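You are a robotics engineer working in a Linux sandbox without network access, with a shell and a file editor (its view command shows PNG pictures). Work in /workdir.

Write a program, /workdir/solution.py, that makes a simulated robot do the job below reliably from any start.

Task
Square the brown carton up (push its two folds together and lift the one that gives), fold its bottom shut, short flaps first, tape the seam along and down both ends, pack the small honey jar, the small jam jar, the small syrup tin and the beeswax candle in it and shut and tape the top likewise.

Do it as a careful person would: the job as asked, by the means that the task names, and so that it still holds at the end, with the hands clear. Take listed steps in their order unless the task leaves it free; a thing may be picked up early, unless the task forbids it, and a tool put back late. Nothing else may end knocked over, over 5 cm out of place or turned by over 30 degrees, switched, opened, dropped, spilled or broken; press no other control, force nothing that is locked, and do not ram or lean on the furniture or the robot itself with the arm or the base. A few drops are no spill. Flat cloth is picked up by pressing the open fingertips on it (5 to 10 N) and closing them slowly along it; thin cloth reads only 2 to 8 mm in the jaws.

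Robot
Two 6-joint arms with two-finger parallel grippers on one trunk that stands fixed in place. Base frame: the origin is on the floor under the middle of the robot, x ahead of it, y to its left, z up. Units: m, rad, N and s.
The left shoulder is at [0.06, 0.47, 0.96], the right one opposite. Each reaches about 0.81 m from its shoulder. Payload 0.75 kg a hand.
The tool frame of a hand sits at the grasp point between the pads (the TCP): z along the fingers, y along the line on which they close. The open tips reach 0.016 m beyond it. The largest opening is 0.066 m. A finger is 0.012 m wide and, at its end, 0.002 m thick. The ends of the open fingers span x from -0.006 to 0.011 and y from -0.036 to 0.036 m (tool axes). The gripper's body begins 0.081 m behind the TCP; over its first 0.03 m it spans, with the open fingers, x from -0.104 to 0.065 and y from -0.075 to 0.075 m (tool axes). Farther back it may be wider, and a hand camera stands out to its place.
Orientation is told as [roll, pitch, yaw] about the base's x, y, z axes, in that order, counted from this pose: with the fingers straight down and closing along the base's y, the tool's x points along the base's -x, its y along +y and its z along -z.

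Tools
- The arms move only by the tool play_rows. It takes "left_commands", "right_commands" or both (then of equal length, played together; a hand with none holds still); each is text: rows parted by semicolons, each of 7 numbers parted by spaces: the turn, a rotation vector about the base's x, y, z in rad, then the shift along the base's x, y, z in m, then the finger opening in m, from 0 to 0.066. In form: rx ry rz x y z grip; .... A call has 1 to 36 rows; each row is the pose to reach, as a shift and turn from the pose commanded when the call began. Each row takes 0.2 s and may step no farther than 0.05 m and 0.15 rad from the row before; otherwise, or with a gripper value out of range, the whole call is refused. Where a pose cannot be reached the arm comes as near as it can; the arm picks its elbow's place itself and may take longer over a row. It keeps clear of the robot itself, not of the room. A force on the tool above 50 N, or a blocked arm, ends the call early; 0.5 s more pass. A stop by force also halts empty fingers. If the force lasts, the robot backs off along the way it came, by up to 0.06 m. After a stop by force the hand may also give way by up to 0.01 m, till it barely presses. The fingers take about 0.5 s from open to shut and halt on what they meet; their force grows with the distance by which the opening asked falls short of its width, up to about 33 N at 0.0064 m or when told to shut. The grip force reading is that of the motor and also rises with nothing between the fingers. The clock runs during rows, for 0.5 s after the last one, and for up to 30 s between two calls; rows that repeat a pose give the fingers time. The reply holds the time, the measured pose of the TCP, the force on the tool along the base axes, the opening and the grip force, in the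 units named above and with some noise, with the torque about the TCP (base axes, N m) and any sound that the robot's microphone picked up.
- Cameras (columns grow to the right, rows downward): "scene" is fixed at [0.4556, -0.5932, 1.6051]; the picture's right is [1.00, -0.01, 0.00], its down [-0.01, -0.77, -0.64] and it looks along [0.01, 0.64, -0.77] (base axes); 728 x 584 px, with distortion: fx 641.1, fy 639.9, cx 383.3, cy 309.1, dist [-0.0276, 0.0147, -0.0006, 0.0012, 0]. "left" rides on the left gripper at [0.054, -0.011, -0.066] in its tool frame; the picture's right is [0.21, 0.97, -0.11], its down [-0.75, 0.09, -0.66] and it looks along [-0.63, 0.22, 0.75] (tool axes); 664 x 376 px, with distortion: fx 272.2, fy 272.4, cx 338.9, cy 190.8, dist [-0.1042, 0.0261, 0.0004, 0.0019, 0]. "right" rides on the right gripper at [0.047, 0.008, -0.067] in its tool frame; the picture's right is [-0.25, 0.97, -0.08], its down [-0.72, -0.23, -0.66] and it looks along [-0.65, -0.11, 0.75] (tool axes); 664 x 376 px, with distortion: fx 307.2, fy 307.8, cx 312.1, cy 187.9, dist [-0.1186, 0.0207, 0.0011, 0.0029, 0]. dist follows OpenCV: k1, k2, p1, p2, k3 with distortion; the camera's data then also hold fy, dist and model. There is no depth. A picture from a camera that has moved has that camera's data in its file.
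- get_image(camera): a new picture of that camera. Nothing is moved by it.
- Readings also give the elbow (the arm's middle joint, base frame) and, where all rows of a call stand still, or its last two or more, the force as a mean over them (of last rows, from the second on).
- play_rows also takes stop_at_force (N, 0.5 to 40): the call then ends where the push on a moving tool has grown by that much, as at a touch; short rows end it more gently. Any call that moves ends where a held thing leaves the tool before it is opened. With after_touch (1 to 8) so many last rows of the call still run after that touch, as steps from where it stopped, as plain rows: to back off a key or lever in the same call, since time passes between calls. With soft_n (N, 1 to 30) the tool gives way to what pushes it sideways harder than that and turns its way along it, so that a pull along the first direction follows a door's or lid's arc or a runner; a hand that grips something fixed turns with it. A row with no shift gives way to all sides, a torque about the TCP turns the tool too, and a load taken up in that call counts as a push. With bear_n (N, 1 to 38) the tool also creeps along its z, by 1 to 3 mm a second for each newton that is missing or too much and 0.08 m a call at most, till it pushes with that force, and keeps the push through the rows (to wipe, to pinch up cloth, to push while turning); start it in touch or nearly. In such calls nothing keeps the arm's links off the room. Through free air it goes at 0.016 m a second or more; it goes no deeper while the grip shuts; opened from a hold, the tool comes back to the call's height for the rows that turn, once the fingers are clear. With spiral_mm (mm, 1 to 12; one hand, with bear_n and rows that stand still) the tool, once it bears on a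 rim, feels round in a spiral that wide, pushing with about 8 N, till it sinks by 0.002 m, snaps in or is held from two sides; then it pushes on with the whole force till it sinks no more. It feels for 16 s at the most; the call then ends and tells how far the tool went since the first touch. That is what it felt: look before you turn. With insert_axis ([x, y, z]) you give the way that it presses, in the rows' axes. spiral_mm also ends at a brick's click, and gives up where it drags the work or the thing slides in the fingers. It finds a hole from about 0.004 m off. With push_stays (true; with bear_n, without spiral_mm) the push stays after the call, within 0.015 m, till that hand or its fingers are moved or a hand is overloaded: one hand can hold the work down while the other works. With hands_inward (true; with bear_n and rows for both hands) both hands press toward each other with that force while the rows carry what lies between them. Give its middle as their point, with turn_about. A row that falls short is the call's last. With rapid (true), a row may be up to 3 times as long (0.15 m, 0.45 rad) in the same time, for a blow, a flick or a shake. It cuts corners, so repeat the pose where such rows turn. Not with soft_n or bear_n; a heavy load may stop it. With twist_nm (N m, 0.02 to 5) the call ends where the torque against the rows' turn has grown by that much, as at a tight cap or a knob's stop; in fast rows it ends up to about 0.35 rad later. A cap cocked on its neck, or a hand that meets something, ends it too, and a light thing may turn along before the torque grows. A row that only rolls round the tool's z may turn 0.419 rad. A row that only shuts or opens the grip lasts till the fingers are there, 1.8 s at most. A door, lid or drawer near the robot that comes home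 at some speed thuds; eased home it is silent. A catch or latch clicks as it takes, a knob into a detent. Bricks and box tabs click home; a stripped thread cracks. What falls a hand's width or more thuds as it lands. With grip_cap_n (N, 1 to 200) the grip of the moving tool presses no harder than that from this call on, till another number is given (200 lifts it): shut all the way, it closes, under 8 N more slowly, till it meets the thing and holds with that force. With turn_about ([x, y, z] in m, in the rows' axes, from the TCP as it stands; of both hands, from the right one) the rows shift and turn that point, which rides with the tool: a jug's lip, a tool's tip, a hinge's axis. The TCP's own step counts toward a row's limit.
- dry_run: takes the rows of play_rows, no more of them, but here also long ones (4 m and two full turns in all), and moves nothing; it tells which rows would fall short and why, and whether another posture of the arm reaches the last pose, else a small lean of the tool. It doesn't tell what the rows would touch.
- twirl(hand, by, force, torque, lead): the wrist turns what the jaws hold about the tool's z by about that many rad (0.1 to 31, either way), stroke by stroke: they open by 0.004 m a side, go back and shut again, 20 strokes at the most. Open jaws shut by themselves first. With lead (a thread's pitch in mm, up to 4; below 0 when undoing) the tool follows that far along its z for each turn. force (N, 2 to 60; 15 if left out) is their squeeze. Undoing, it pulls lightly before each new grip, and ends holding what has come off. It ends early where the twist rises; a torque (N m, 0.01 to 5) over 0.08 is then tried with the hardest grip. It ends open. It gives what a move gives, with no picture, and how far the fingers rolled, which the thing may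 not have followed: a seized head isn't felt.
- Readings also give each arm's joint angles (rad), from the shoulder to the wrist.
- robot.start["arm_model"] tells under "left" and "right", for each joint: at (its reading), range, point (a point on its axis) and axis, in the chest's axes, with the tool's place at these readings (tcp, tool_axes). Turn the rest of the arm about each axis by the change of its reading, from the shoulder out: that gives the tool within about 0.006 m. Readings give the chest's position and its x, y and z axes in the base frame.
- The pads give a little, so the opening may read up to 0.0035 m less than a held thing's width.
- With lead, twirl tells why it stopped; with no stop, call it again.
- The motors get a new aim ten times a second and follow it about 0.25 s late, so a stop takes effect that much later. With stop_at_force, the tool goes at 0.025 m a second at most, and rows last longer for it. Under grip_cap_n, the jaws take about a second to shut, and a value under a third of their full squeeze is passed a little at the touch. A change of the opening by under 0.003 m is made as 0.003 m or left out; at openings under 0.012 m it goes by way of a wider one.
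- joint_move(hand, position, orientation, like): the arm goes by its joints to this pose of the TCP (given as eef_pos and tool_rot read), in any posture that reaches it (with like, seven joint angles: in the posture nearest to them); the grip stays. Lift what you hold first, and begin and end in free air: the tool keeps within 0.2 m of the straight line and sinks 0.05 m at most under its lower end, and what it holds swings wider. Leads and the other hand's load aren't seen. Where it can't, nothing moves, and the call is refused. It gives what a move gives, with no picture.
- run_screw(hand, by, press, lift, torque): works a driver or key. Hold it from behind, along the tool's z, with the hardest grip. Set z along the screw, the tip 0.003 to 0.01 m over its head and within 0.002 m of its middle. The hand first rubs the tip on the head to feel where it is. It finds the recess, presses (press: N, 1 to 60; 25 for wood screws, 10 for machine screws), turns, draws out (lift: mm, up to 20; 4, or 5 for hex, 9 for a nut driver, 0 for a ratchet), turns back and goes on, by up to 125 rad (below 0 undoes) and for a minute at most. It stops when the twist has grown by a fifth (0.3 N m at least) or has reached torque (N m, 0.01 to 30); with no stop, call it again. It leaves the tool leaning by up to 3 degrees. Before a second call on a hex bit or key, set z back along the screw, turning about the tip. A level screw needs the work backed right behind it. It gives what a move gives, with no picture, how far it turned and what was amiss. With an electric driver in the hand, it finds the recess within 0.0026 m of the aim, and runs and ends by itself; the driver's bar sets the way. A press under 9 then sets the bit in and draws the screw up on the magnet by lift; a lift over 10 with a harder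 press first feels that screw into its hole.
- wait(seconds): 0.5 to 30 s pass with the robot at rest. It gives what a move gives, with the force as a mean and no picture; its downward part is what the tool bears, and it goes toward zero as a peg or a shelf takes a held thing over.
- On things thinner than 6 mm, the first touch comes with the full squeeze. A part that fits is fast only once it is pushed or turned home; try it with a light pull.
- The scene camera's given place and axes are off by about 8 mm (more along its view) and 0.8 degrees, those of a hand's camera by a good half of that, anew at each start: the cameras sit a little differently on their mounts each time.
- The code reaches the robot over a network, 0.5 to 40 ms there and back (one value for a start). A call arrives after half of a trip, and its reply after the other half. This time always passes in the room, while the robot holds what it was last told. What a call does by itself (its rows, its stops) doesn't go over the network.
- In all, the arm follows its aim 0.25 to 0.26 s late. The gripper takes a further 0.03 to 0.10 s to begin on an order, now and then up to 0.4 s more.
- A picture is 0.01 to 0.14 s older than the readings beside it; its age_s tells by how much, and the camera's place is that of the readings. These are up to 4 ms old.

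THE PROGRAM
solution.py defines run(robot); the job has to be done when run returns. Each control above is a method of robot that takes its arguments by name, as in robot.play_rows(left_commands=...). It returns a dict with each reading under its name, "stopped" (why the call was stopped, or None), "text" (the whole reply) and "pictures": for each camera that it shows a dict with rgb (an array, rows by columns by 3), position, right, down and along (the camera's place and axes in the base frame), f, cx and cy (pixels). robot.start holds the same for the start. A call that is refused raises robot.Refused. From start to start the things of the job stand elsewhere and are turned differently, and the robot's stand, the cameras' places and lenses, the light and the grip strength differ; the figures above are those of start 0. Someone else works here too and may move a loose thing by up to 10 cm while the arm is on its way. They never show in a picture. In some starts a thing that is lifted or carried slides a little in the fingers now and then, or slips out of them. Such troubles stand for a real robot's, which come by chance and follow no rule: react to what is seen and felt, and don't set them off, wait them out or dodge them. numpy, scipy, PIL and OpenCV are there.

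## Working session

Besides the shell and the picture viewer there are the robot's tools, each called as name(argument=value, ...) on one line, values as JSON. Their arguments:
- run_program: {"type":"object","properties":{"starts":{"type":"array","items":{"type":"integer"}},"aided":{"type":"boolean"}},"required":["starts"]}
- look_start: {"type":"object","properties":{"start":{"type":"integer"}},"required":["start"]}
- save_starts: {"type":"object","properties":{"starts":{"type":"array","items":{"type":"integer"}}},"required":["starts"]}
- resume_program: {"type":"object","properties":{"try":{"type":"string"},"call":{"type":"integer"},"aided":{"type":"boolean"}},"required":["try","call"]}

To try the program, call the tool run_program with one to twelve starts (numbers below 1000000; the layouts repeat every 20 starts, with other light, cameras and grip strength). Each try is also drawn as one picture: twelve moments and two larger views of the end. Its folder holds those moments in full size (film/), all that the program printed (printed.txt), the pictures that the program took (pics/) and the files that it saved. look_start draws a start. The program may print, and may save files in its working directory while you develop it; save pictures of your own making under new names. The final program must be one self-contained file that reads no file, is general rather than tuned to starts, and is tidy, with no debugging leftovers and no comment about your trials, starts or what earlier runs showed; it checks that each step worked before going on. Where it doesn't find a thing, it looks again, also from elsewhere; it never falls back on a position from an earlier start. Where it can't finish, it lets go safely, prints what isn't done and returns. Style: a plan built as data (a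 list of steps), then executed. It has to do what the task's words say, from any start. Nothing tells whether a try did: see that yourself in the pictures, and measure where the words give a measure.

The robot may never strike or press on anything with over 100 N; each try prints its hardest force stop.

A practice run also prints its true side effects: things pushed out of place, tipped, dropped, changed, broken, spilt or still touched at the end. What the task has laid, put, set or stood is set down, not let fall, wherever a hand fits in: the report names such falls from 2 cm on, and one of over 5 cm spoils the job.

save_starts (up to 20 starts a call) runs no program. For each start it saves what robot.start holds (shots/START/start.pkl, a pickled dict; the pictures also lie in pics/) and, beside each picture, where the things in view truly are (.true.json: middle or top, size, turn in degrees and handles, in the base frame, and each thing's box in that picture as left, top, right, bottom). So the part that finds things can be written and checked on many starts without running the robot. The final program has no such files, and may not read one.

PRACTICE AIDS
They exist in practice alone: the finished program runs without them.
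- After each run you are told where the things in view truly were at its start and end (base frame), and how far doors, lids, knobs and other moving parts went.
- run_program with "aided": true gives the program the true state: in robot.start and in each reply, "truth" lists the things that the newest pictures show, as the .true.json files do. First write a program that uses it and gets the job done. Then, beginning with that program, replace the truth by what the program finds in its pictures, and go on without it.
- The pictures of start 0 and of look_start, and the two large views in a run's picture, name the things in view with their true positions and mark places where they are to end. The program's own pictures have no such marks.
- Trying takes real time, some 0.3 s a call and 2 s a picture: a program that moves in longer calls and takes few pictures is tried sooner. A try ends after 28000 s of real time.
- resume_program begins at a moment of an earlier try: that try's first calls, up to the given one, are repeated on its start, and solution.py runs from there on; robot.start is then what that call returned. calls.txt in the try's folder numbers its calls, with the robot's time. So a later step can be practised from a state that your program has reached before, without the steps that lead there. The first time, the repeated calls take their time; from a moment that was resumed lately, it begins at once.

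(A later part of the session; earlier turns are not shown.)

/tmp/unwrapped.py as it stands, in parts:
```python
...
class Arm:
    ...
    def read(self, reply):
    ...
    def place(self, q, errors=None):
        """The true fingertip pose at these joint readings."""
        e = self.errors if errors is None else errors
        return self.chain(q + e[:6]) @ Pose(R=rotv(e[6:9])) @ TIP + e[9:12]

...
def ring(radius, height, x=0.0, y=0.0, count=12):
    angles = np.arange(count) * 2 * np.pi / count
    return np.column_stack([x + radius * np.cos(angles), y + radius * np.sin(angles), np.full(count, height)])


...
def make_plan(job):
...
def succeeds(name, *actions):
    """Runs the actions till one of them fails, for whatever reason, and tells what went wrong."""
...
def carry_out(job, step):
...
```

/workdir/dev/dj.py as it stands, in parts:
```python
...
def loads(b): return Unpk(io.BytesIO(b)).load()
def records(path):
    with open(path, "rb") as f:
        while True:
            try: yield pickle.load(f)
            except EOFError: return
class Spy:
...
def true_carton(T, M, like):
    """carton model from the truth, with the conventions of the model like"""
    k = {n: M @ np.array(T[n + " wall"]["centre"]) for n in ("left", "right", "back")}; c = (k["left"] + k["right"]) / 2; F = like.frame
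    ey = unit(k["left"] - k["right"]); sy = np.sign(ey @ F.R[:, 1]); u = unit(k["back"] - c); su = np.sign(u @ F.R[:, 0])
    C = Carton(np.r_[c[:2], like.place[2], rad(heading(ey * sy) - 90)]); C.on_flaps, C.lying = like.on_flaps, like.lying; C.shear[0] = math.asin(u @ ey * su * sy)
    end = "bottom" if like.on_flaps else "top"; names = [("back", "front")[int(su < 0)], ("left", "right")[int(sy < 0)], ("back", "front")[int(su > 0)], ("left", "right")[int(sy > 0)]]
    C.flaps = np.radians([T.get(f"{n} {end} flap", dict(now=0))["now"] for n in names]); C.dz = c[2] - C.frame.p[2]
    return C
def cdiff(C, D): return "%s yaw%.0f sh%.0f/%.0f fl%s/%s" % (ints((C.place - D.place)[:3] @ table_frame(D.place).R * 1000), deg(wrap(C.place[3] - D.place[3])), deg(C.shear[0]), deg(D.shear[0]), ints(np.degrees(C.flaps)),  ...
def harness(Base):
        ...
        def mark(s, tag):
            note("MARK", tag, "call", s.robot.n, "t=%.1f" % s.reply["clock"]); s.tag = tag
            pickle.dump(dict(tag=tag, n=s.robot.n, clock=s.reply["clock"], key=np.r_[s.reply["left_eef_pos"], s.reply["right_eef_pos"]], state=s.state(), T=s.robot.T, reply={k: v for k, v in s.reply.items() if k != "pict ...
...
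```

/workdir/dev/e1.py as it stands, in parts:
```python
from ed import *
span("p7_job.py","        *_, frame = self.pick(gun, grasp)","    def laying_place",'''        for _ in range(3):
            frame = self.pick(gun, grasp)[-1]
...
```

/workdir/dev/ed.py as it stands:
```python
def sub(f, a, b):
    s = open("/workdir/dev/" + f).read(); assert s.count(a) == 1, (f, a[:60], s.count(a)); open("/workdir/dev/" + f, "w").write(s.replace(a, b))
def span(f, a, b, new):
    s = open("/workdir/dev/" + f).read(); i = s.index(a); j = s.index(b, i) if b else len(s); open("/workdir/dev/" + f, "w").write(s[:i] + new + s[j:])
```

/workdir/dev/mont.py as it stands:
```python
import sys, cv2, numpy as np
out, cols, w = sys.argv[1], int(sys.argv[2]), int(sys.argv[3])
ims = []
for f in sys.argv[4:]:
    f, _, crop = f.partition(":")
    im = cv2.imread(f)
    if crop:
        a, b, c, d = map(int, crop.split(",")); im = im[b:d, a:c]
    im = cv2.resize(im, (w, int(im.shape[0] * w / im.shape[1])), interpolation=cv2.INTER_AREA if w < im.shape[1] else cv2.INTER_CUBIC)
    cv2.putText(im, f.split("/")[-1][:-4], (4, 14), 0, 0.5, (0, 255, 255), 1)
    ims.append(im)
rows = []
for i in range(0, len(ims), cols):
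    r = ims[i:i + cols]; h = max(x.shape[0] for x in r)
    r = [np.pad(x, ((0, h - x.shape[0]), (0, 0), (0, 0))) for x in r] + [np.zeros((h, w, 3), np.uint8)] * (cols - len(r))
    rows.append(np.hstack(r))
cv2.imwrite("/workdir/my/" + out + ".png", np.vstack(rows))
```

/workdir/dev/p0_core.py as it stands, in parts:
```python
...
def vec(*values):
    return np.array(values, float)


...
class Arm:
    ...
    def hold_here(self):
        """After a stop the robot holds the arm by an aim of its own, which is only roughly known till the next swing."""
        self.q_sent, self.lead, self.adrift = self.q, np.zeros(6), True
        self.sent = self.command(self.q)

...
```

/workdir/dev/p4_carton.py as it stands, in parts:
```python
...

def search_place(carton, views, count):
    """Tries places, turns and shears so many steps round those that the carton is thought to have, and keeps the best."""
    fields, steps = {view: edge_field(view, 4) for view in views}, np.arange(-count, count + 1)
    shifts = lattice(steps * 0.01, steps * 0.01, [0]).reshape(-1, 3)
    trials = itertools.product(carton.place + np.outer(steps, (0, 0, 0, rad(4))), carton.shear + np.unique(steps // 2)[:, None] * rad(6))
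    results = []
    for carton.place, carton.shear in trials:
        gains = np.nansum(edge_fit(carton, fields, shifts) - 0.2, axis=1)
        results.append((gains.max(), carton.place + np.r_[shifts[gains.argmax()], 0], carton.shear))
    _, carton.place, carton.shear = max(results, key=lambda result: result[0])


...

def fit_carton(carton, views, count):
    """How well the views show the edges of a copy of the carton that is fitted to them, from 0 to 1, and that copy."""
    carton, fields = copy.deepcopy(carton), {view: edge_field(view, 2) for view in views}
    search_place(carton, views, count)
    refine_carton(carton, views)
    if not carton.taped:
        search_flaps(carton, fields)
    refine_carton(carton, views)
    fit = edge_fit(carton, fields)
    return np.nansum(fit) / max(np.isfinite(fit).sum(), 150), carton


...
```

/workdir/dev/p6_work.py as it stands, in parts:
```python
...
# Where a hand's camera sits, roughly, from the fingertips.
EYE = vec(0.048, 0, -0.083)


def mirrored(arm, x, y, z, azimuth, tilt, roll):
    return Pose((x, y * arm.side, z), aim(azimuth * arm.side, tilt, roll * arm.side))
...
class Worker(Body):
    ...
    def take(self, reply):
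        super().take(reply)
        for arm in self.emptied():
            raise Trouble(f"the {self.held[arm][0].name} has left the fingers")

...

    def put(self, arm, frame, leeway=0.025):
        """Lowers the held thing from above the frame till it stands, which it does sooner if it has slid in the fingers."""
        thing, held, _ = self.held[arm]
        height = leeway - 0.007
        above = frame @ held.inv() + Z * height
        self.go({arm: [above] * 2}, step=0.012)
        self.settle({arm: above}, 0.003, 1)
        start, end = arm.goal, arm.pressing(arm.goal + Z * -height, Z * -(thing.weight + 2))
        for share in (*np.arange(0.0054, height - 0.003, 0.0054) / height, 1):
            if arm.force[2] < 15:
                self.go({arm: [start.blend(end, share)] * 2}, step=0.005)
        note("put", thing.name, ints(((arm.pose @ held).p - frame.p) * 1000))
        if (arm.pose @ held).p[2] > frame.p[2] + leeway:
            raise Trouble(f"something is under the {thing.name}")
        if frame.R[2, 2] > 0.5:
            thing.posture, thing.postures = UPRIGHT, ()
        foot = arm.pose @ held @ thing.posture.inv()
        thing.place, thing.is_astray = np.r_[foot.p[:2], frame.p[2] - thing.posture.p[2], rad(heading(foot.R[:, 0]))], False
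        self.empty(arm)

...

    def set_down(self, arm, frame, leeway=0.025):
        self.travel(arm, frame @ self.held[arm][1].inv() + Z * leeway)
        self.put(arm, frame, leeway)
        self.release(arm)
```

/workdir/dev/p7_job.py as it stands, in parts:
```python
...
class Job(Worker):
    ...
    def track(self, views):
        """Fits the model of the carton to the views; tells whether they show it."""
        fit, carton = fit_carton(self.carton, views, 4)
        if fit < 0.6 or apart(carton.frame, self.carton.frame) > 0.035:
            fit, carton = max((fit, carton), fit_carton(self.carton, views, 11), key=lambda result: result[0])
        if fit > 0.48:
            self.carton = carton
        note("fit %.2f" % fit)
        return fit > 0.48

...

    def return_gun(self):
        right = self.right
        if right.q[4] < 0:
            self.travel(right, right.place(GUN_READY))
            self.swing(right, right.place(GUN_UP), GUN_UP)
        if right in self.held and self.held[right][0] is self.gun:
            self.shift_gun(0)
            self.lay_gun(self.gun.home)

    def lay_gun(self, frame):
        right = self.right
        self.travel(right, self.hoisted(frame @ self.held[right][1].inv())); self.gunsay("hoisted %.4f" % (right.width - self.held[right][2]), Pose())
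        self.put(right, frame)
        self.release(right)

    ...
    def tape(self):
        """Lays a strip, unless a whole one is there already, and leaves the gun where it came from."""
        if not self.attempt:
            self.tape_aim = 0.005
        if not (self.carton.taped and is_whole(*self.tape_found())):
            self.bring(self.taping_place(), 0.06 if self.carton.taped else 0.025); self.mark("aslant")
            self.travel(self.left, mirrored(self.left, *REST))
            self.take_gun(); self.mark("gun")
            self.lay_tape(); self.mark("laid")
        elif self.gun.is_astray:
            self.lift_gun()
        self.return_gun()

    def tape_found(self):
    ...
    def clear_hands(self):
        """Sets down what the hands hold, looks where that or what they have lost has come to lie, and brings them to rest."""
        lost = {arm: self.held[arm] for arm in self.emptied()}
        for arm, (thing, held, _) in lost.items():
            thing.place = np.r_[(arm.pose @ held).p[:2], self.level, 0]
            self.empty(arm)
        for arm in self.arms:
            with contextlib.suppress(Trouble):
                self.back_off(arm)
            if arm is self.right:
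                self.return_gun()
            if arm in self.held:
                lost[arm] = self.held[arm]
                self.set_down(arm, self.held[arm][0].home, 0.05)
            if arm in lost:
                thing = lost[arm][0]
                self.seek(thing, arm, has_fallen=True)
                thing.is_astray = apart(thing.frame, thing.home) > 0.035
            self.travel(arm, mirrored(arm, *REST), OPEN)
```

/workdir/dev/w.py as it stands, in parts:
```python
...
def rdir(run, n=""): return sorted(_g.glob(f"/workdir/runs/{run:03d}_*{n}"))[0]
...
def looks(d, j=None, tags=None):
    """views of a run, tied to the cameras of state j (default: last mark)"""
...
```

resume_program(try="170_start1014", call=170, aided=true)

```text
start 1014: the program ran to its end; ended at 333 s after 3 calls; force stops 0; side effects: gift carton back bottom is still touched; gift carton front bottom is still touched; gift tape gun is still touched; picture: runs/173_start1014/film.png
truly, at the start (base frame, m): brown carton middle [0.427, 0.095, 0.736], turned -103.0 degrees; small honey jar middle [0.278, 0.257, 0.768], turned 31.0 degrees; brown carton inside top [0.383, 0.105, 0.823], turned -103.0 degrees; small jam jar middle [0.535, -0.313, 0.765], turned -167.0 degrees; small syrup tin middle [0.387, 0.31, 0.77], turned -9.0 degrees; beeswax candle middle [0.296, -0.29, 0.763], turned 106.0 degrees; brown carton back wall middle [0.388, -0.07, 0.746], turned to 178.0 degrees (shut 90.0, open 0.0); brown carton back bottom flap middle [0.297, -0.049, 0.746], turned to 0.0 degrees (shut 90.0, open 0.0); brown carton back top flap middle [0.479, -0.092, 0.746], turned to 0.0 degrees (shut 90.0, open 0.0); brown carton left bottom flap middle [0.347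, 0.15, 0.743], turned to 0.0 degrees (shut 90.0, open 0.0); brown carton left wall middle [0.435, 0.129, 0.743], turned to 2.0 degrees (shut 90.0, open 0.0); brown carton front bottom flap middle [0.335, 0.117, 0.736], turned to 0.0 degrees (shut 90.0, open 0.0); brown carton left top flap middle [0.522, 0.109, 0.743], turned to 0.0 degrees (shut 90.0, open 0.0); brown carton front top flap middle [0.518, 0.074, 0.736], turned to 0.0 degrees (shut 90.0, open 0.0); red tape gun middle [0.425, -0.421, 0.763], turned -2.0 degrees; carton leaflet middle [0.717, 0.044, 0.867], turned -87.0 degrees
truly, at the end (base frame, m): brown carton middle [0.357, -0.123, 0.871], turned -46.0 degrees; small honey jar middle [0.278, 0.257, 0.768], turned 31.0 degrees; brown carton inside top [0.42, -0.064, 0.915], turned -46.0 degrees; small jam jar middle [0.535, -0.313, 0.765], turned -167.0 degrees; small syrup tin middle [0.326, 0.378, 0.77], turned -9.0 degrees; beeswax candle middle [0.296, -0.29, 0.763], turned 106.0 degrees; brown carton front bottom flap middle [0.389, -0.094, 0.921], turned to 90.3 degrees (shut 90.0, open 0.0); brown carton left bottom flap middle [0.366, -0.008, 0.917], turned to 90.1 degrees (shut 90.0, open 0.0); brown carton back bottom flap middle [0.454, -0.035, 0.921], turned to 90.3 degrees (shut 90.0, open 0.0); red tape gun middle [0.536, -0.166, 1.076], turned -131.0 degrees; brown carton left wall middle [0.337, 0.024, 0.87], turned to 89.0 degrees (shut 90.0, open 0.0); brown carton back wall middle [0.485, -0.006, 0.87], turned to 91.0 degrees (shut 90.0, open 0.0); brown carton left top flap middle [0.337, 0.024, 0.781], turned to 0.0 degrees (shut 90.0, open 0.0); brown carton front top flap middle [0.357, -0.124, 0.777], turned to -1.1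 degrees (shut 90.0, open 0.0); carton leaflet middle [0.717, 0.044, 0.867], turned -87.0 degrees
truly, parts that move: brown carton back wall turns from 90 (shut) to 0 (open) degrees: 178 at the start, 91 to 178 on the way, 91 at the end; brown carton back bottom flap turns from 90 (shut) to 0 (open) degrees: 0 at the start, 0 to 90.3 on the way, 90.3 at the end; brown carton back top flap turns from 90 (shut) to 0 (open) degrees: 0 at the start, 0 to 3.5 on the way, 3.5 at the end; brown carton left bottom flap turns from 90 (shut) to 0 (open) degrees: 0 at the start, 0 to 90.1 on the way, 90.1 at the end; brown carton left wall turns from 90 (shut) to 0 (open) degrees: 2 at the start, 2 to 89 on the way, 89 at the end; brown carton front bottom flap turns from 90 (shut) to 0 (open) degrees: 0 at the start, 0 to 90.3 on the way, 90.3 at the end; brown carton left top flap turns from 90 (shut) to 0 (open) degrees: 0 at the start, 0 to 0 on the way, 0 at the end; brown carton front top flap turns from 90 (shut) to 0 (open) degrees: 0 at the start, -1.1 to 0 on the way, -1.1 at the end
resumed 171_start1014 start 0.2498
now w0.0218 (7,-99,16) F(5,-2,12) true(-22,-107,14) slip(6,3,-16)(-15,1) carton(7,1,0) g0
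arms L(0,23,56) e(-7,-20,57) F(-5,-22,29) R(23,-131,259) e(1,202,146) F(5,-2,12) kb=90 kt=4 fb=90 lb=90 lw=89 rb=90
    (-7,-1,0) yaw-1 sh-1/-1
 {'name': 'red tape gun', 'centre': [0.536, -0.166, 1.076], 'size': [0.307, 0.125, 0.058], 'yaw': -131.0, 'tilt': 75, 'foot_top_z': [0.918, 1.233], 'handles': [[0.54, -0.135, 1.165]]}
```

```bash
cd /workdir/dev; sed -n '/^class Body/,$p' p0_core.py
```

```text
class Body:
    """Both arms, moved through lists of waypoints: poses, openings, or (pose, opening) pairs."""

    heard = ""
    # The share of their force that the hard pushes are given; each stop by force lowers it.
    firmness = 1.0

    def __init__(self, robot):
        self.robot = robot
        self.left, self.right = (Arm(name, robot.start) for name in HANDS)
        self.arms = (self.left, self.right)
        self.reply = robot.start

    def go(self, paths, step=0.03, turn=0.12, by_joints=False):
        """Plays the paths in step with each other."""
        rows = {arm: [] for arm in paths}
        now = {arm: (arm.goal, arm.q_sent, arm.grip) for arm in paths}
        for i in range(max(map(len, paths.values()))):
            ends = {arm: waypoint(path[min(i, len(path) - 1)], now[arm][0], now[arm][2]) for arm, path in paths.items()}
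            count = max(math.ceil(max(norm(end.p - now[arm][0].p) / step,
                                      norm(logr(end.R @ now[arm][0].R.T)) / turn, 1) - 1e-3)
                        for arm, (end, _) in ends.items())
            for _ in range(8):
                legs = {arm: self.leg(arm, *now[arm][:2], ends[arm][0], count, by_joints) for arm in paths}
                haste = max(self.haste(arm, [now[arm][1]] + leg) for arm, leg in legs.items())
                if haste <= 1:
                    break
                count = math.ceil(count * min(haste, 1.6))
            else:
                raise Trouble("a path passes a posture that the wrist cannot follow")
            for arm, leg in legs.items():
                rows[arm] += [(q, ends[arm][1]) for q in leg]
                now[arm] = (ends[arm][0], leg[-1], ends[arm][1])
        self.play(rows)

    @staticmethod
    def leg(arm, start, q, end, count, by_joints):
        leg = []
        last = arm.joints(end, q) if by_joints else None
        for i in range(1, count + 1):
            if by_joints:
                leg.append(q + (last - q) * i / count)
            else:
                leg.append(arm.joints(start.blend(end, i / count), leg[-1] if leg else q))
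            if (np.any(leg[-1] < np.minimum(JOINT_LOW, q - 1e-3)) or np.any(leg[-1] > np.maximum(JOINT_HIGH, q + 1e-3))
                    or abs(leg[-1][4]) < min(LEAST_BEND, abs(q[4]) - 1e-3)):
                raise Trouble(f"the {arm.name} arm does not reach {end.p.round(3)} (joints {leg[-1].round(2)})")
        return leg

    @staticmethod
    def haste(arm, leg):
        """The largest step of a leg, as a share of what one row may take."""
        poses = [arm.chain(q) for q in leg]
        return max([np.abs(np.diff(leg, axis=0) / (2 * JOINT_PACE)).max()]
                   + [max(norm(b.p - a.p) / 0.047, norm(logr(b.R @ a.R.T)) / 0.143) for a, b in zip(poses, poses[1:])])

    def play(self, rows):
        arms = list(rows)
        table = [[(arm.sent, arm.grip) for arm in arms]]
        for row in zip(*rows.values()):
            last, new = table[-1], [(arm.command(q), grip) for arm, (q, grip) in zip(arms, row)]
            parts = max(math.ceil(max(norm(b.p - a.p) / 0.049, norm(logr(b.R @ a.R.T)) / 0.147, 1))
                        for (a, _), (b, _) in zip(last, new))
            table += [[(a.blend(b, (i + 1) / parts), grip) for (a, _), (b, grip) in zip(last, new)] for i in range(parts)]
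        for first in range(1, len(table), 36):
            commands = {}
            for arm, path in zip(arms, zip(*table[first:first + 36])):
                commands[arm.name + "_commands"] = "; ".join(
                    " ".join(f"{n:.5f}" for n in (*logr(pose.R @ arm.sent.R.T), *(pose.p - arm.sent.p), grip))
                    for pose, grip in path)
                arm.sent, arm.grip = path[-1]
            self.take(self.robot.play_rows(**commands))

    def swing(self, arm, pose, near=RELAXED):
        """Goes by the joints, also into another posture of the wrist."""
        q = arm.joints(pose, near)
        arm.sent, arm.adrift = arm.command(q), False
        like = np.insert(q * vec(-arm.side, 1, 1, -arm.side, 1, -arm.side), 2, 0)
        self.take(self.robot.joint_move(hand=arm.name, position=arm.sent.p.tolist(), like=like.tolist(),
                                        orientation=Rotation.from_matrix(arm.sent.R @ DOWN).as_euler("xyz").tolist()))

    def take(self, reply):
        self.reply = reply
        self.heard += "".join(line for line in reply["text"].splitlines() if line.startswith("heard"))
        for arm in self.arms:
            arm.read(reply)
        if reply["stopped"]:
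            self.firmness *= 0.87 if "force" in reply["stopped"] else 1
            for arm in self.arms:
                arm.hold_here()
            raise Trouble(f"the move was {reply['stopped']}")

    def settle(self, targets, tolerance=0.002, tries=3):
        """Trims the commands till the soft arms truly stand at their targets."""
        for _ in range(tries):
            paths = {}
            for arm, target in targets.items():
                shift, turn = target.p - arm.pose.p, logr(target.R @ arm.pose.R.T)
                if norm(shift) > 0.04:
                    raise Trouble(f"the {arm.name} hand is held up")
                if norm(shift) > tolerance or norm(turn) > 12 * tolerance:
                    paths[arm] = [Pose(arm.goal.p + 0.9 * shift, rotv(0.8 * turn) @ arm.goal.R)]
            if not paths:
                return
            self.go(paths)
```

```bash
cd /workdir/dev; python3 mont.py a 3 520 ../runs/172*/pics/*_{left,scene,right}.png; ls ../runs/172*/pics | grep png
```

```text
194_left.png
195_scene.png
196_right.png
```

View /workdir/my/a.png

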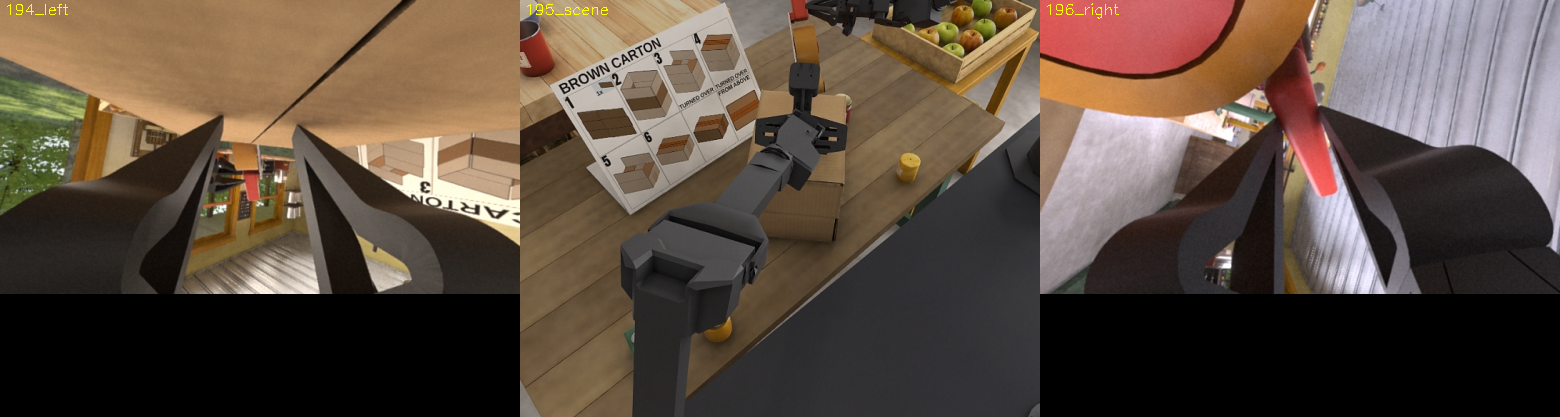

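```bash
cd /workdir/dev; cat > e.py <<'E'
from ed import *
sub("p6_work.py", "EYE = vec(0.048, 0, -0.083)\n", """EYE = vec(0.048, 0, -0.083)
# How far a thing may have slid down in the fingers when it is set down: as a rule, and once something has gone wrong.
LEEWAY, WIDE_LEEWAY = 0.025, 0.05
""")
sub("p6_work.py", "def put(self, arm, frame, leeway=0.025)", "def put(self, arm, frame, leeway=LEEWAY)")
sub("p6_work.py", "def set_down(self, arm, frame, leeway=0.025)", "def set_down(self, arm, frame, leeway=LEEWAY)")
sub("p7_job.py", "def return_gun(self):", "def return_gun(self, leeway=LEEWAY):")
sub("p7_job.py", "self.lay_gun(self.gun.home)", "self.lay_gun(self.gun.home, leeway)")
sub("p7_job.py", "def lay_gun(self, frame):", "def lay_gun(self, frame, leeway=LEEWAY):")
sub("p7_job.py", "        self.put(right, frame)\n", "        self.put(right, frame, leeway)\n")
sub("p7_job.py", "                self.return_gun()\n", "                self.return_gun(WIDE_LEEWAY)\n")
sub("p7_job.py", "home, 0.05)", "home, WIDE_LEEWAY)")
E
PYTHONPATH=. python3 e.py; cat > x.py <<'E'
LOOSE, FROM = 9, "171_start1014"
def run(robot):
    j = harness(Job)(robot); spy = j.robot
    j.__dict__.update(loads(next(m for m in records("/workdir/runs/171_start1014/marks.pkl") if m["tag"] == "start")["state"])); j.robot = spy; j.inspected = None
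    j.take(dict(robot.start, stopped=None))
    for a in j.arms: a.hold_here()
    j.right.grip = 0.0
    print(succeeds("clear", j.clear_hands)); j.mark("cleared")
    print(carry_out(j, make_plan(j)[5]))
E
./mkx x.py; grep -n -A8 "def hold_here" p0_core.py
```

```text
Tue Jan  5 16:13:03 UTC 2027
129:    def hold_here(self):
130-        """After a stop the robot holds the arm by an aim of its own, which is only roughly known till the next swing."""
131-        self.q_sent, self.lead, self.adrift = self.q, np.zeros(6), True
132-        self.sent = self.command(self.q)
133-
134-    def levers(self, q, point):
135-        """The arm of a weight at this point of the tool about each joint."""
136-        height = (self.chain(q) @ point)[2]
137-        return np.array([height - (self.chain(q + d) @ point)[2] for d in np.eye(6) * 1e-5]) / 1e-5
```

resume_program(try="170_start1014", call=180, aided=true)

```text
start 1014: the program ran to its end; ended at 582 s after 81 calls; force stops 0; side effects: none; picture: runs/174_start1014/film.png
truly, at the start (base frame, m): brown carton middle [0.427, 0.095, 0.736], turned -103.0 degrees; small honey jar middle [0.278, 0.257, 0.768], turned 31.0 degrees; brown carton inside top [0.383, 0.105, 0.823], turned -103.0 degrees; small jam jar middle [0.535, -0.313, 0.765], turned -167.0 degrees; small syrup tin middle [0.387, 0.31, 0.77], turned -9.0 degrees; beeswax candle middle [0.296, -0.29, 0.763], turned 106.0 degrees; brown carton back wall middle [0.388, -0.07, 0.746], turned to 178.0 degrees (shut 90.0, open 0.0); brown carton back bottom flap middle [0.297, -0.049, 0.746], turned to 0.0 degrees (shut 90.0, open 0.0); brown carton back top flap middle [0.479, -0.092, 0.746], turned to 0.0 degrees (shut 90.0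, open 0.0); brown carton left bottom flap middle [0.347, 0.15, 0.743], turned to 0.0 degrees (shut 90.0, open 0.0); brown carton left wall middle [0.435, 0.129, 0.743], turned to 2.0 degrees (shut 90.0, open 0.0); brown carton front bottom flap middle [0.335, 0.117, 0.736], turned to 0.0 degrees (shut 90.0, open 0.0); brown carton left top flap middle [0.522, 0.109, 0.743], turned to 0.0 degrees (shut 90.0, open 0.0); brown carton front top flap middle [0.518, 0.074, 0.736], turned to 0.0 degrees (shut 90.0, open 0.0); red tape gun middle [0.425, -0.421, 0.763], turned -2.0 degrees; carton leaflet middle [0.717, 0.044, 0.867], turned -87.0 degrees
truly, at the end (base frame, m): brown carton middle [0.379, 0.036, 0.871], turned -43.0 degrees; small honey jar middle [0.278, 0.257, 0.768], turned 31.0 degrees; brown carton inside top [0.437, 0.1, 0.915], turned -43.0 degrees; small jam jar middle [0.535, -0.313, 0.765], turned -167.0 degrees; small syrup tin middle [0.326, 0.378, 0.77], turned -9.0 degrees; beeswax candle middle [0.296, -0.29, 0.763], turned 106.0 degrees; brown carton left wall middle [0.348, 0.182, 0.871], turned to 89.5 degrees (shut 90.0, open 0.0); brown carton left bottom flap middle [0.38, 0.153, 0.919], turned to 87.9 degrees (shut 90.0, open 0.0); brown carton back bottom flap middle [0.474, 0.138, 0.948], turned to 52.2 degrees (shut 90.0, open 0.0); brown carton left top flap middle [0.348, 0.182, 0.781], turned to 0.0 degrees (shut 90.0, open 0.0); brown carton back wall middle [0.497, 0.163, 0.871], turned to 90.5 degrees (shut 90.0, open 0.0); brown carton front bottom flap middle [0.402, 0.062, 0.947], turned to 53.2 degrees (shut 90.0, open 0.0); brown carton back top flap middle [0.497, 0.163, 0.777], turned to 0.7 degrees (shut 90.0,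 open 0.0)
truly, parts that move: brown carton back wall turns from 90 (shut) to 0 (open) degrees: 178 at the start, 89.8 to 178 on the way, 90.5 at the end; brown carton back bottom flap turns from 90 (shut) to 0 (open) degrees: 0 at the start, 0 to 90.3 on the way, 52.2 at the end; brown carton back top flap turns from 90 (shut) to 0 (open) degrees: 0 at the start, 0 to 0.7 on the way, 0.7 at the end; brown carton left bottom flap turns from 90 (shut) to 0 (open) degrees: 0 at the start, 0 to 90.2 on the way, 87.9 at the end; brown carton left wall turns from 90 (shut) to 0 (open) degrees: 2 at the start, 2 to 90.2 on the way, 89.5 at the end; brown carton front bottom flap turns from 90 (shut) to 0 (open) degrees: 0 at the start, 0 to 90.3 on the way, 53.2 at the end; brown carton left top flap turns from 90 (shut) to 0 (open) degrees: 0 at the start, 0 to 0 on the way, 0 at the end; brown carton front top flap turns from 90 (shut) to 0 (open) degrees: 0 at the start, -1.8 to 0 on the way, -0 at the end
resumed 171_start1014 tape 0.2860
Could not clear: the move was stopped in row 4 (right hand): the held thing left the tool; the commanded pose is now the measured one
False
Could not tape the bottom: the tape gun has left the fingers
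Could not tape the bottom: the carton is not to be seen as it should be
Could not tape the bottom: the carton is not to be seen as it should be
Could not tape the bottom: the carton is not to be seen as it should be
Could not tape the bottom: the carton is not to be seen as it should be
False
```

```bash
cd /workdir/runs; cut -c1-150 174*/notes.txt | grep -v "easiest\|^roll\|heard\|^    \|^lay_t\|^settled\|^straighten"; grep "^R" 174*/trace.txt | cut -c1-130 | head -22
```

```text
TROUBLE clear [2394, 1340, 240, 278, 2509, 1318] the move was stopped in row 4 (right hand): the held thing left the tool; the commanded po
MARK cleared call 3 t=366.7
TROUBLE tape the bottom [2235, 1908, 1785, 1352, 1340, 240, 278, 2509] the tape gun has left the fingers
again 3 True ta0.88/0(-5,-12,-5)
again 4 True ta0.99/0(0,-2,-3)
fit 0.33
track moved0 (-139,-99,0) yaw-5 sh-1/-0 fl(90,90,90,90)/(52,88,53,88)
fit 0.32
track moved0 (-139,-99,0) yaw-5 sh-1/-0 fl(90,90,90,90)/(52,88,53,88)
TROUBLE tape the bottom [2235, 1908] the carton is not to be seen as it should be
fit 0.34
track moved0 (-139,-99,0) yaw-5 sh-1/-0 fl(90,90,90,90)/(52,88,53,88)
fit 0.32
track moved0 (-139,-99,0) yaw-5 sh-1/-0 fl(90,90,90,90)/(52,88,53,88)
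TROUBLE tape the bottom [2235, 1908] the carton is not to be seen as it should be
fit 0.33
track moved0 (-139,-99,0) yaw-5 sh-1/-0 fl(90,90,90,90)/(52,88,53,88)
fit 0.32
track moved0 (-139,-99,0) yaw-5 sh-1/-0 fl(90,90,90,90)/(52,88,53,88)
TROUBLE tape the bottom [2235, 1908] the carton is not to be seen as it should be
fit 0.31
track moved0 (-139,-99,0) yaw-5 sh-1/-0 fl(90,90,90,90)/(52,88,53,88)
fit 0.31
track moved0 (-139,-99,0) yaw-5 sh-1/-0 fl(90,90,90,90)/(52,88,53,88)
TROUBLE tape the bottom [2235, 1908] the carton is not to be seen as it should be
R 0 (427,-272,1088) (55,170,29) q(35,14,127,29,161,-123) (34,-9,71,-43,-208,135) F(12,4,0) w0.0218/33
R 0 (653,-300,985) (-171,198,132) q(5,56,172,-91,-101,156) (65,-51,25,77,53,-144) F(12,4,0) w0.0218/33
R 1 (482,-102,1117) (0,0,0) q(69,5,198,-14,-48,13) (0,0,0,0,0,0) F(11,4,0) w0.0218/34
R 2 (482,-102,1117) (-5,5,-1) q(69,5,198,-14,-48,13) (2,0,0,2,0,3) F(8,6,-1) w0.0218/34
R 3 (482,-102,1117) (-7,5,-1) q(69,5,198,-14,-48,13) (2,0,1,4,0,0) F(0,1,1) w0.0000/25
R 4 (475,-96,1116) (0,0,0) q(71,4,198,-11,-47,13) (0,0,0,0,0,0) F(-1,1,1) w0.0000/25
R 5 (475,-96,1116) (0,0,0) q(71,4,198,-11,-47,13) (0,0,0,0,0,0) F(0,1,0) w0.0000/25
R 6 (475,-96,1116) (0,0,0) q(71,4,198,-11,-47,13) (0,0,0,0,0,0) F(1,1,1) w0.0000/26
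R 7 (475,-96,1116) (0,0,0) q(71,4,198,-11,-47,13) (0,0,0,0,0,0) F(-1,0,0) w0.0000/25
R 8 (475,-96,1116) (0,0,-3) q(71,4,198,-11,-47,13) (0,0,0,0,1,0) F(1,1,3) w0.0000/25
R 9 (612,-470,1198) (-1,0,-17) q(0,-5,185,0,-30,-50) (1,1,3,13,0,-12) F(-1,1,-7) w0.0000/25
R 10 (612,-470,1198) (0,0,0) q(0,-5,185,0,-30,-50) (0,0,0,2,0,-2) F(-1,0,-6) w0.0000/25
R 11 (577,-470,1075) (1,0,2) q(0,-5,185,0,30,-50) (0,0,0,2,0,-2) F(0,1,-7) w0.0000/24
R 13 (400,-300,1030) (-1,-1,-1) q(45,8,152,1,150,50) (0,0,0,0,0,0) F(-9,-4,-5) w0.0656/0
R 15 (530,-320,1040) (-1,-2,0) q(31,44,96,-1,162,36) (0,-1,1,0,0,0) F(-16,-5,-7) w0.0656/0
R 17 (537,-239,912) (-2,1,-2) q(45,61,111,1,132,4) (0,0,1,0,-1,0) F(3,2,4) w0.0656/0
R 19 (590,-286,912) (0,-1,-2) q(31,79,79,6,148,-88) (0,0,1,0,-1,0) F(-20,-6,-3) w0.0656/0
R 21 (551,-232,921) (0,-1,-4) q(45,80,74,1,160,4) (0,0,1,0,-1,0) F(-18,-9,-4) w0.0656/0
R 23 (529,-216,912) (1,0,-4) q(50,63,108,-1,133,36) (0,1,0,0,0,0) F(17,8,2) w0.0656/0
R 25 (280,-440,1030) (0,1,-2) q(12,-44,205,1,150,17) (0,0,1,0,-1,0) F(8,1,3) w0.0656/0
R 26 (280,-440,1030) (0,1,-1) q(12,-44,205,1,150,17) (0,0,1,0,-1,0) F(8,2,2) w0.0656/0
R 28 (427,-272,1088) (-1,-1,0) q(35,14,127,29,161,-123) (0,0,0,0,0,0) F(-11,-4,-7) w0.0656/0
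```

```bash
cd /workdir/dev; grep -n "fit_carton" p[0-9]*.py; cat > e.py <<'E'
from ed import *
sub("p4_carton.py", "def fit_carton(carton, views, count):", "def fit_carton(carton, views, count, shift=0.0):")
sub("p4_carton.py", "    search_place(carton, views, count)\n", "    carton.place[:3] += shift\n    search_place(carton, views, count)\n")
sub("p4_carton.py", "a copy of the carton that is fitted to them", "a copy of the carton that is shifted and fitted to them")
sub("p7_job.py", '''"""Fits the model of the carton to the views; tells whether they show it."""''', '''"""Fits the model of the carton to the views, on later attempts also farther off; tells whether they show it."""''')
sub("p7_job.py", """            fit, carton = max((fit, carton), fit_carton(self.carton, views, 11), key=lambda result: result[0])
""", """            for shift in [0.0] + [*ring(0.19, 0, count=6)] * (self.attempt > 1):
                fit, carton = max((fit, carton), fit_carton(self.carton, views, 11, shift), key=lambda result: result[0])
                if fit > 0.55:
                    break
""")
E
PYTHONPATH=. python3 e.py; ./mkx x.py; cat > t.py <<'E'
exec(open("/workdir/dev/w.py").read())
note = print
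j, V = looks(rdir(174)); j = V[-1].then; j.attempt = 2; print(j.carton.place, [v.camera.name for v in V[-6:]])
t = time.process_time(); print(j.track(V[-6:-3]), j.carton.place, np.degrees(j.carton.flaps), time.process_time() - t)
print(cdiff(j.carton, true_carton(V[-1].T, j.M, j.carton)))
E
python3 t.py
```

```text
p4_carton.py:185:def fit_carton(carton, views, count):
p7_job.py:144:        fit, carton = fit_carton(self.carton, views, 4)
p7_job.py:146:            fit, carton = max((fit, carton), fit_carton(self.carton, views, 11), key=lambda result: result[0])
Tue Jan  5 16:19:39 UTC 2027
[ 0.409 -0.071  0.735  0.751] ['left', 'right', 'scene', 'left', 'right', 'scene']
fit 0.78
True [0.429 0.099 0.735 0.82 ] [53.106 84.741 52.427 85.008] 29.512598361
(0,1,0) yaw-1 sh-0/-0 fl(53,85,52,85)/(52,88,53,88)
```

resume_program(try="170_start1014", call=186, aided=true)

```text
start 1014: the program ran to its end; ended at 578 s after 84 calls; force stops 0; side effects: none; picture: runs/175_start1014/film.png
truly, at the start (base frame, m): brown carton middle [0.427, 0.095, 0.736], turned -103.0 degrees; small honey jar middle [0.278, 0.257, 0.768], turned 31.0 degrees; brown carton inside top [0.383, 0.105, 0.823], turned -103.0 degrees; small jam jar middle [0.535, -0.313, 0.765], turned -167.0 degrees; small syrup tin middle [0.387, 0.31, 0.77], turned -9.0 degrees; beeswax candle middle [0.296, -0.29, 0.763], turned 106.0 degrees; brown carton back wall middle [0.388, -0.07, 0.746], turned to 178.0 degrees (shut 90.0, open 0.0); brown carton back bottom flap middle [0.297, -0.049, 0.746], turned to 0.0 degrees (shut 90.0, open 0.0); brown carton back top flap middle [0.479, -0.092, 0.746], turned to 0.0 degrees (shut 90.0, open 0.0); brown carton left bottom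 flap middle [0.347, 0.15, 0.743], turned to 0.0 degrees (shut 90.0, open 0.0); brown carton left wall middle [0.435, 0.129, 0.743], turned to 2.0 degrees (shut 90.0, open 0.0); brown carton front bottom flap middle [0.335, 0.117, 0.736], turned to 0.0 degrees (shut 90.0, open 0.0); brown carton left top flap middle [0.522, 0.109, 0.743], turned to 0.0 degrees (shut 90.0, open 0.0); brown carton front top flap middle [0.518, 0.074, 0.736], turned to 0.0 degrees (shut 90.0, open 0.0); red tape gun middle [0.425, -0.421, 0.763], turned -2.0 degrees; carton leaflet middle [0.717, 0.044, 0.867], turned -87.0 degrees
truly, at the end (base frame, m): brown carton middle [0.355, -0.126, 0.871], turned -47.0 degrees; small honey jar middle [0.278, 0.257, 0.768], turned 31.0 degrees; brown carton inside top [0.418, -0.066, 0.915], turned -47.0 degrees; small jam jar middle [0.535, -0.313, 0.765], turned -167.0 degrees; small syrup tin middle [0.326, 0.378, 0.77], turned -9.0 degrees; beeswax candle middle [0.296, -0.29, 0.763], turned 106.0 degrees; brown carton left bottom flap middle [0.364, -0.009, 0.917], turned to 90.0 degrees (shut 90.0, open 0.0); brown carton right bottom flap middle [0.472, -0.123, 0.917], turned to 90.0 degrees (shut 90.0, open 0.0); brown carton left wall middle [0.335, 0.023, 0.871], turned to 90.0 degrees (shut 90.0, open 0.0); brown carton front bottom flap middle [0.386, -0.096, 0.921], turned to 90.2 degrees (shut 90.0, open 0.0); brown carton back bottom flap middle [0.45, -0.036, 0.921], turned to 90.3 degrees (shut 90.0, open 0.0); brown carton right wall middle [0.502, -0.154, 0.871], turned to 90.0 degrees (shut 90.0, open 0.0); brown carton back wall middle [0.481, -0.006, 0.871], turned to 90.0 degrees (shut 90.0, open 0.0); brown carton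 left top flap middle [0.335, 0.023, 0.781], turned to 0.0 degrees (shut 90.0, open 0.0); brown carton right top flap middle [0.502, -0.155, 0.781], turned to -0.0 degrees (shut 90.0, open 0.0); brown carton front top flap middle [0.355, -0.126, 0.777], turned to -0.2 degrees (shut 90.0, open 0.0)
truly, parts that move: brown carton back wall turns from 90 (shut) to 0 (open) degrees: 178 at the start, 90 to 178 on the way, 90 at the end; brown carton back bottom flap turns from 90 (shut) to 0 (open) degrees: 0 at the start, 0 to 90.3 on the way, 90.3 at the end; brown carton back top flap turns from 90 (shut) to 0 (open) degrees: 0 at the start, 0 to 1.8 on the way, 1.2 at the end; brown carton left bottom flap turns from 90 (shut) to 0 (open) degrees: 0 at the start, 0 to 90.2 on the way, 90 at the end; brown carton left wall turns from 90 (shut) to 0 (open) degrees: 2 at the start, 2 to 90 on the way, 90 at the end; brown carton front bottom flap turns from 90 (shut) to 0 (open) degrees: 0 at the start, 0 to 90.3 on the way, 90.2 at the end; brown carton left top flap turns from 90 (shut) to 0 (open) degrees: 0 at the start, 0 to 0 on the way, 0 at the end; brown carton front top flap turns from 90 (shut) to 0 (open) degrees: 0 at the start, -1.2 to 1 on the way, -0.2 at the end
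resumed 171_start1014 gun 0.1212
True
True
```

```bash
cd /workdir/runs; cut -c1-150 175*/notes.txt | grep -v "easiest\|^roll\|heard\|^    \|^lay_t\|^settled\|^straighten"; grep "^R" 175*/trace.txt | cut -c1-130 | sed -n 3,20p
```

```text
hoisted 0.0000 (538,-478,945) F(4,0,0) true(-100,-451,67) slip(8,1,-9)(-23,1) carton(430,-25,924) g0
put tape gun (1,-2,27)
MARK cleared call 14 t=403.5
fit 0.76
track moved99 (-2,0,0) yaw-0 sh-0/-1 fl(41,86,53,86)/(42,88,53,87)
pinch 0.0026 L(-41,90,84) e(0,0,0) F(-2,9,2) kb=43 fb=52 lb=88 lw=90 rb=87
drag:1905 L(-40,90,85) e(1,-1,0) F(2,10,2) R(-125,-159,217) e(0,0,1) F(-9,4,-7) kb=43 fb=53 lb=88 lw=90 rb=87
fit 0.75
track moved3 (-1,0,0) yaw-1 sh-0/-0 fl(41,87,53,85)/(43,88,53,87)
MARK aslant call 28 t=434.9
again 2 True ta1.00/0(2,1,1)
picked tape gun right w0.022 score 1.00 32.7
MARK gun call 38 t=460.4
fit 0.72
track moved0 (-1,0,0) yaw-1 sh1/-0 fl(41,85,53,85)/(43,88,53,87)
sagged (6,29,90) F(-9,-3,-6) true(36,22,90) slip(3,5,-10)(8,1) carton(1,0,0) g0
straight (6,30,90) F(-10,-3,-5) true(-2,25,89) slip(2,4,0)(-3,0) carton(1,0,0) g0
MARK start call 51 t=492.2
MARK laid call 71 t=548.3
hoisted 0.0000 (539,-480,936) F(10,0,-5) true(-181,-396,9) slip(12,0,-2)(0,1) carton(411,-66,924) g0
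put tape gun (-3,1,-1)
fit 0.64
track moved4 (-1,-1,0) yaw-1 sh0/0 fl(90,90,90,90)/(90,90,90,90)
tape ######################### aim 0.0040
R 1 (579,-471,1077) (0,-1,-1) q(0,-4,184,0,29,-50) (0,0,0,-1,0,1) F(0,-1,-11) w0.0218/33
R 2 (579,-471,1077) (0,-1,-1) q(0,-4,184,0,29,-50) (0,0,0,-1,0,1) F(1,-1,-11) w0.0218/33
R 3 (579,-471,1077) (0,-1,-1) q(0,-4,184,0,29,-50) (0,0,0,-1,0,1) F(0,-1,-11) w0.0218/33
R 4 (579,-472,1076) (0,1,0) q(0,-4,185,-1,29,-49) (0,0,0,1,0,-1) F(2,0,-10) w0.0218/32
R 5 (348,-440,919) (-2,1,11) q(10,-14,217,0,107,-296) (0,-2,-2,1,5,-1) F(10,0,-5) w0.0218/33
R 6 (348,-440,919) (1,1,7) q(10,-14,217,0,107,-296) (0,-2,-1,0,1,-1) F(4,0,0) w0.0218/33
R 7 (368,-437,792) (3,1,3) q(10,20,227,0,63,-296) (0,-1,0,0,0,1) F(2,0,4) w0.0218/33
R 8 (365,-439,789) (4,0,2) q(10,21,227,0,63,-296) (0,0,0,-1,-1,0) F(4,0,2) w0.0218/33
R 9 (365,-439,783) (4,0,1) q(10,22,227,0,61,-296) (0,0,0,-1,-1,0) F(3,0,4) w0.0218/33
R 10 (364,-439,778) (3,0,2) q(10,24,228,0,59,-296) (0,0,0,-1,-1,0) F(2,0,4) w0.0218/33
R 11 (364,-439,772) (5,-1,4) q(10,26,228,0,57,-296) (0,-1,0,-1,-1,0) F(1,-1,12) w0.0218/33
R 12 (363,-439,766) (5,-1,9) q(10,27,228,0,55,-296) (0,-3,0,-1,1,0) F(-5,-1,27) w0.0218/33
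R 13 (369,-440,825) (0,0,-1) q(10,11,225,-1,73,-296) (0,1,0,1,0,-1) F(-2,1,-6) w0.0326/0
R 14 (280,-440,1030) (0,1,0) q(12,-44,205,1,150,17) (0,0,0,0,0,0) F(0,0,-5) w0.0656/0
R 15 (280,-440,1030) (0,1,0) q(12,-44,205,1,150,17) (0,0,0,0,0,0) F(1,0,-5) w0.0656/0
R 17 (427,-272,1088) (0,0,1) q(35,14,127,29,161,-123) (0,0,-1,0,1,0) F(-11,-5,-7) w0.0656/0
R 20 (427,-272,1088) (0,0,1) q(35,14,127,29,161,-123) (0,0,-1,0,1,0) F(-9,-4,-6) w0.0656/0
R 21 (427,-272,1088) (0,0,1) q(35,14,127,29,161,-123) (0,0,-1,0,1,0) F(-10,-3,-6) w0.0656/0
```

```bash
cd /workdir/dev; ./mkf; ./ck; cp ../solution.py old/final_j.py; mkdir -p old/v176; cp p[0-9]_*.py old/v176/; python3 -m py_compile ../solution.py
```

```text
2594 lines; longest [120, 120, 120, 120, 120]
unused []
undefined set()
['print(f"Could not {name}: {trouble}")', 'print("Not done: " + "; ".join(step.name for step in undone) if undone else "The']
```

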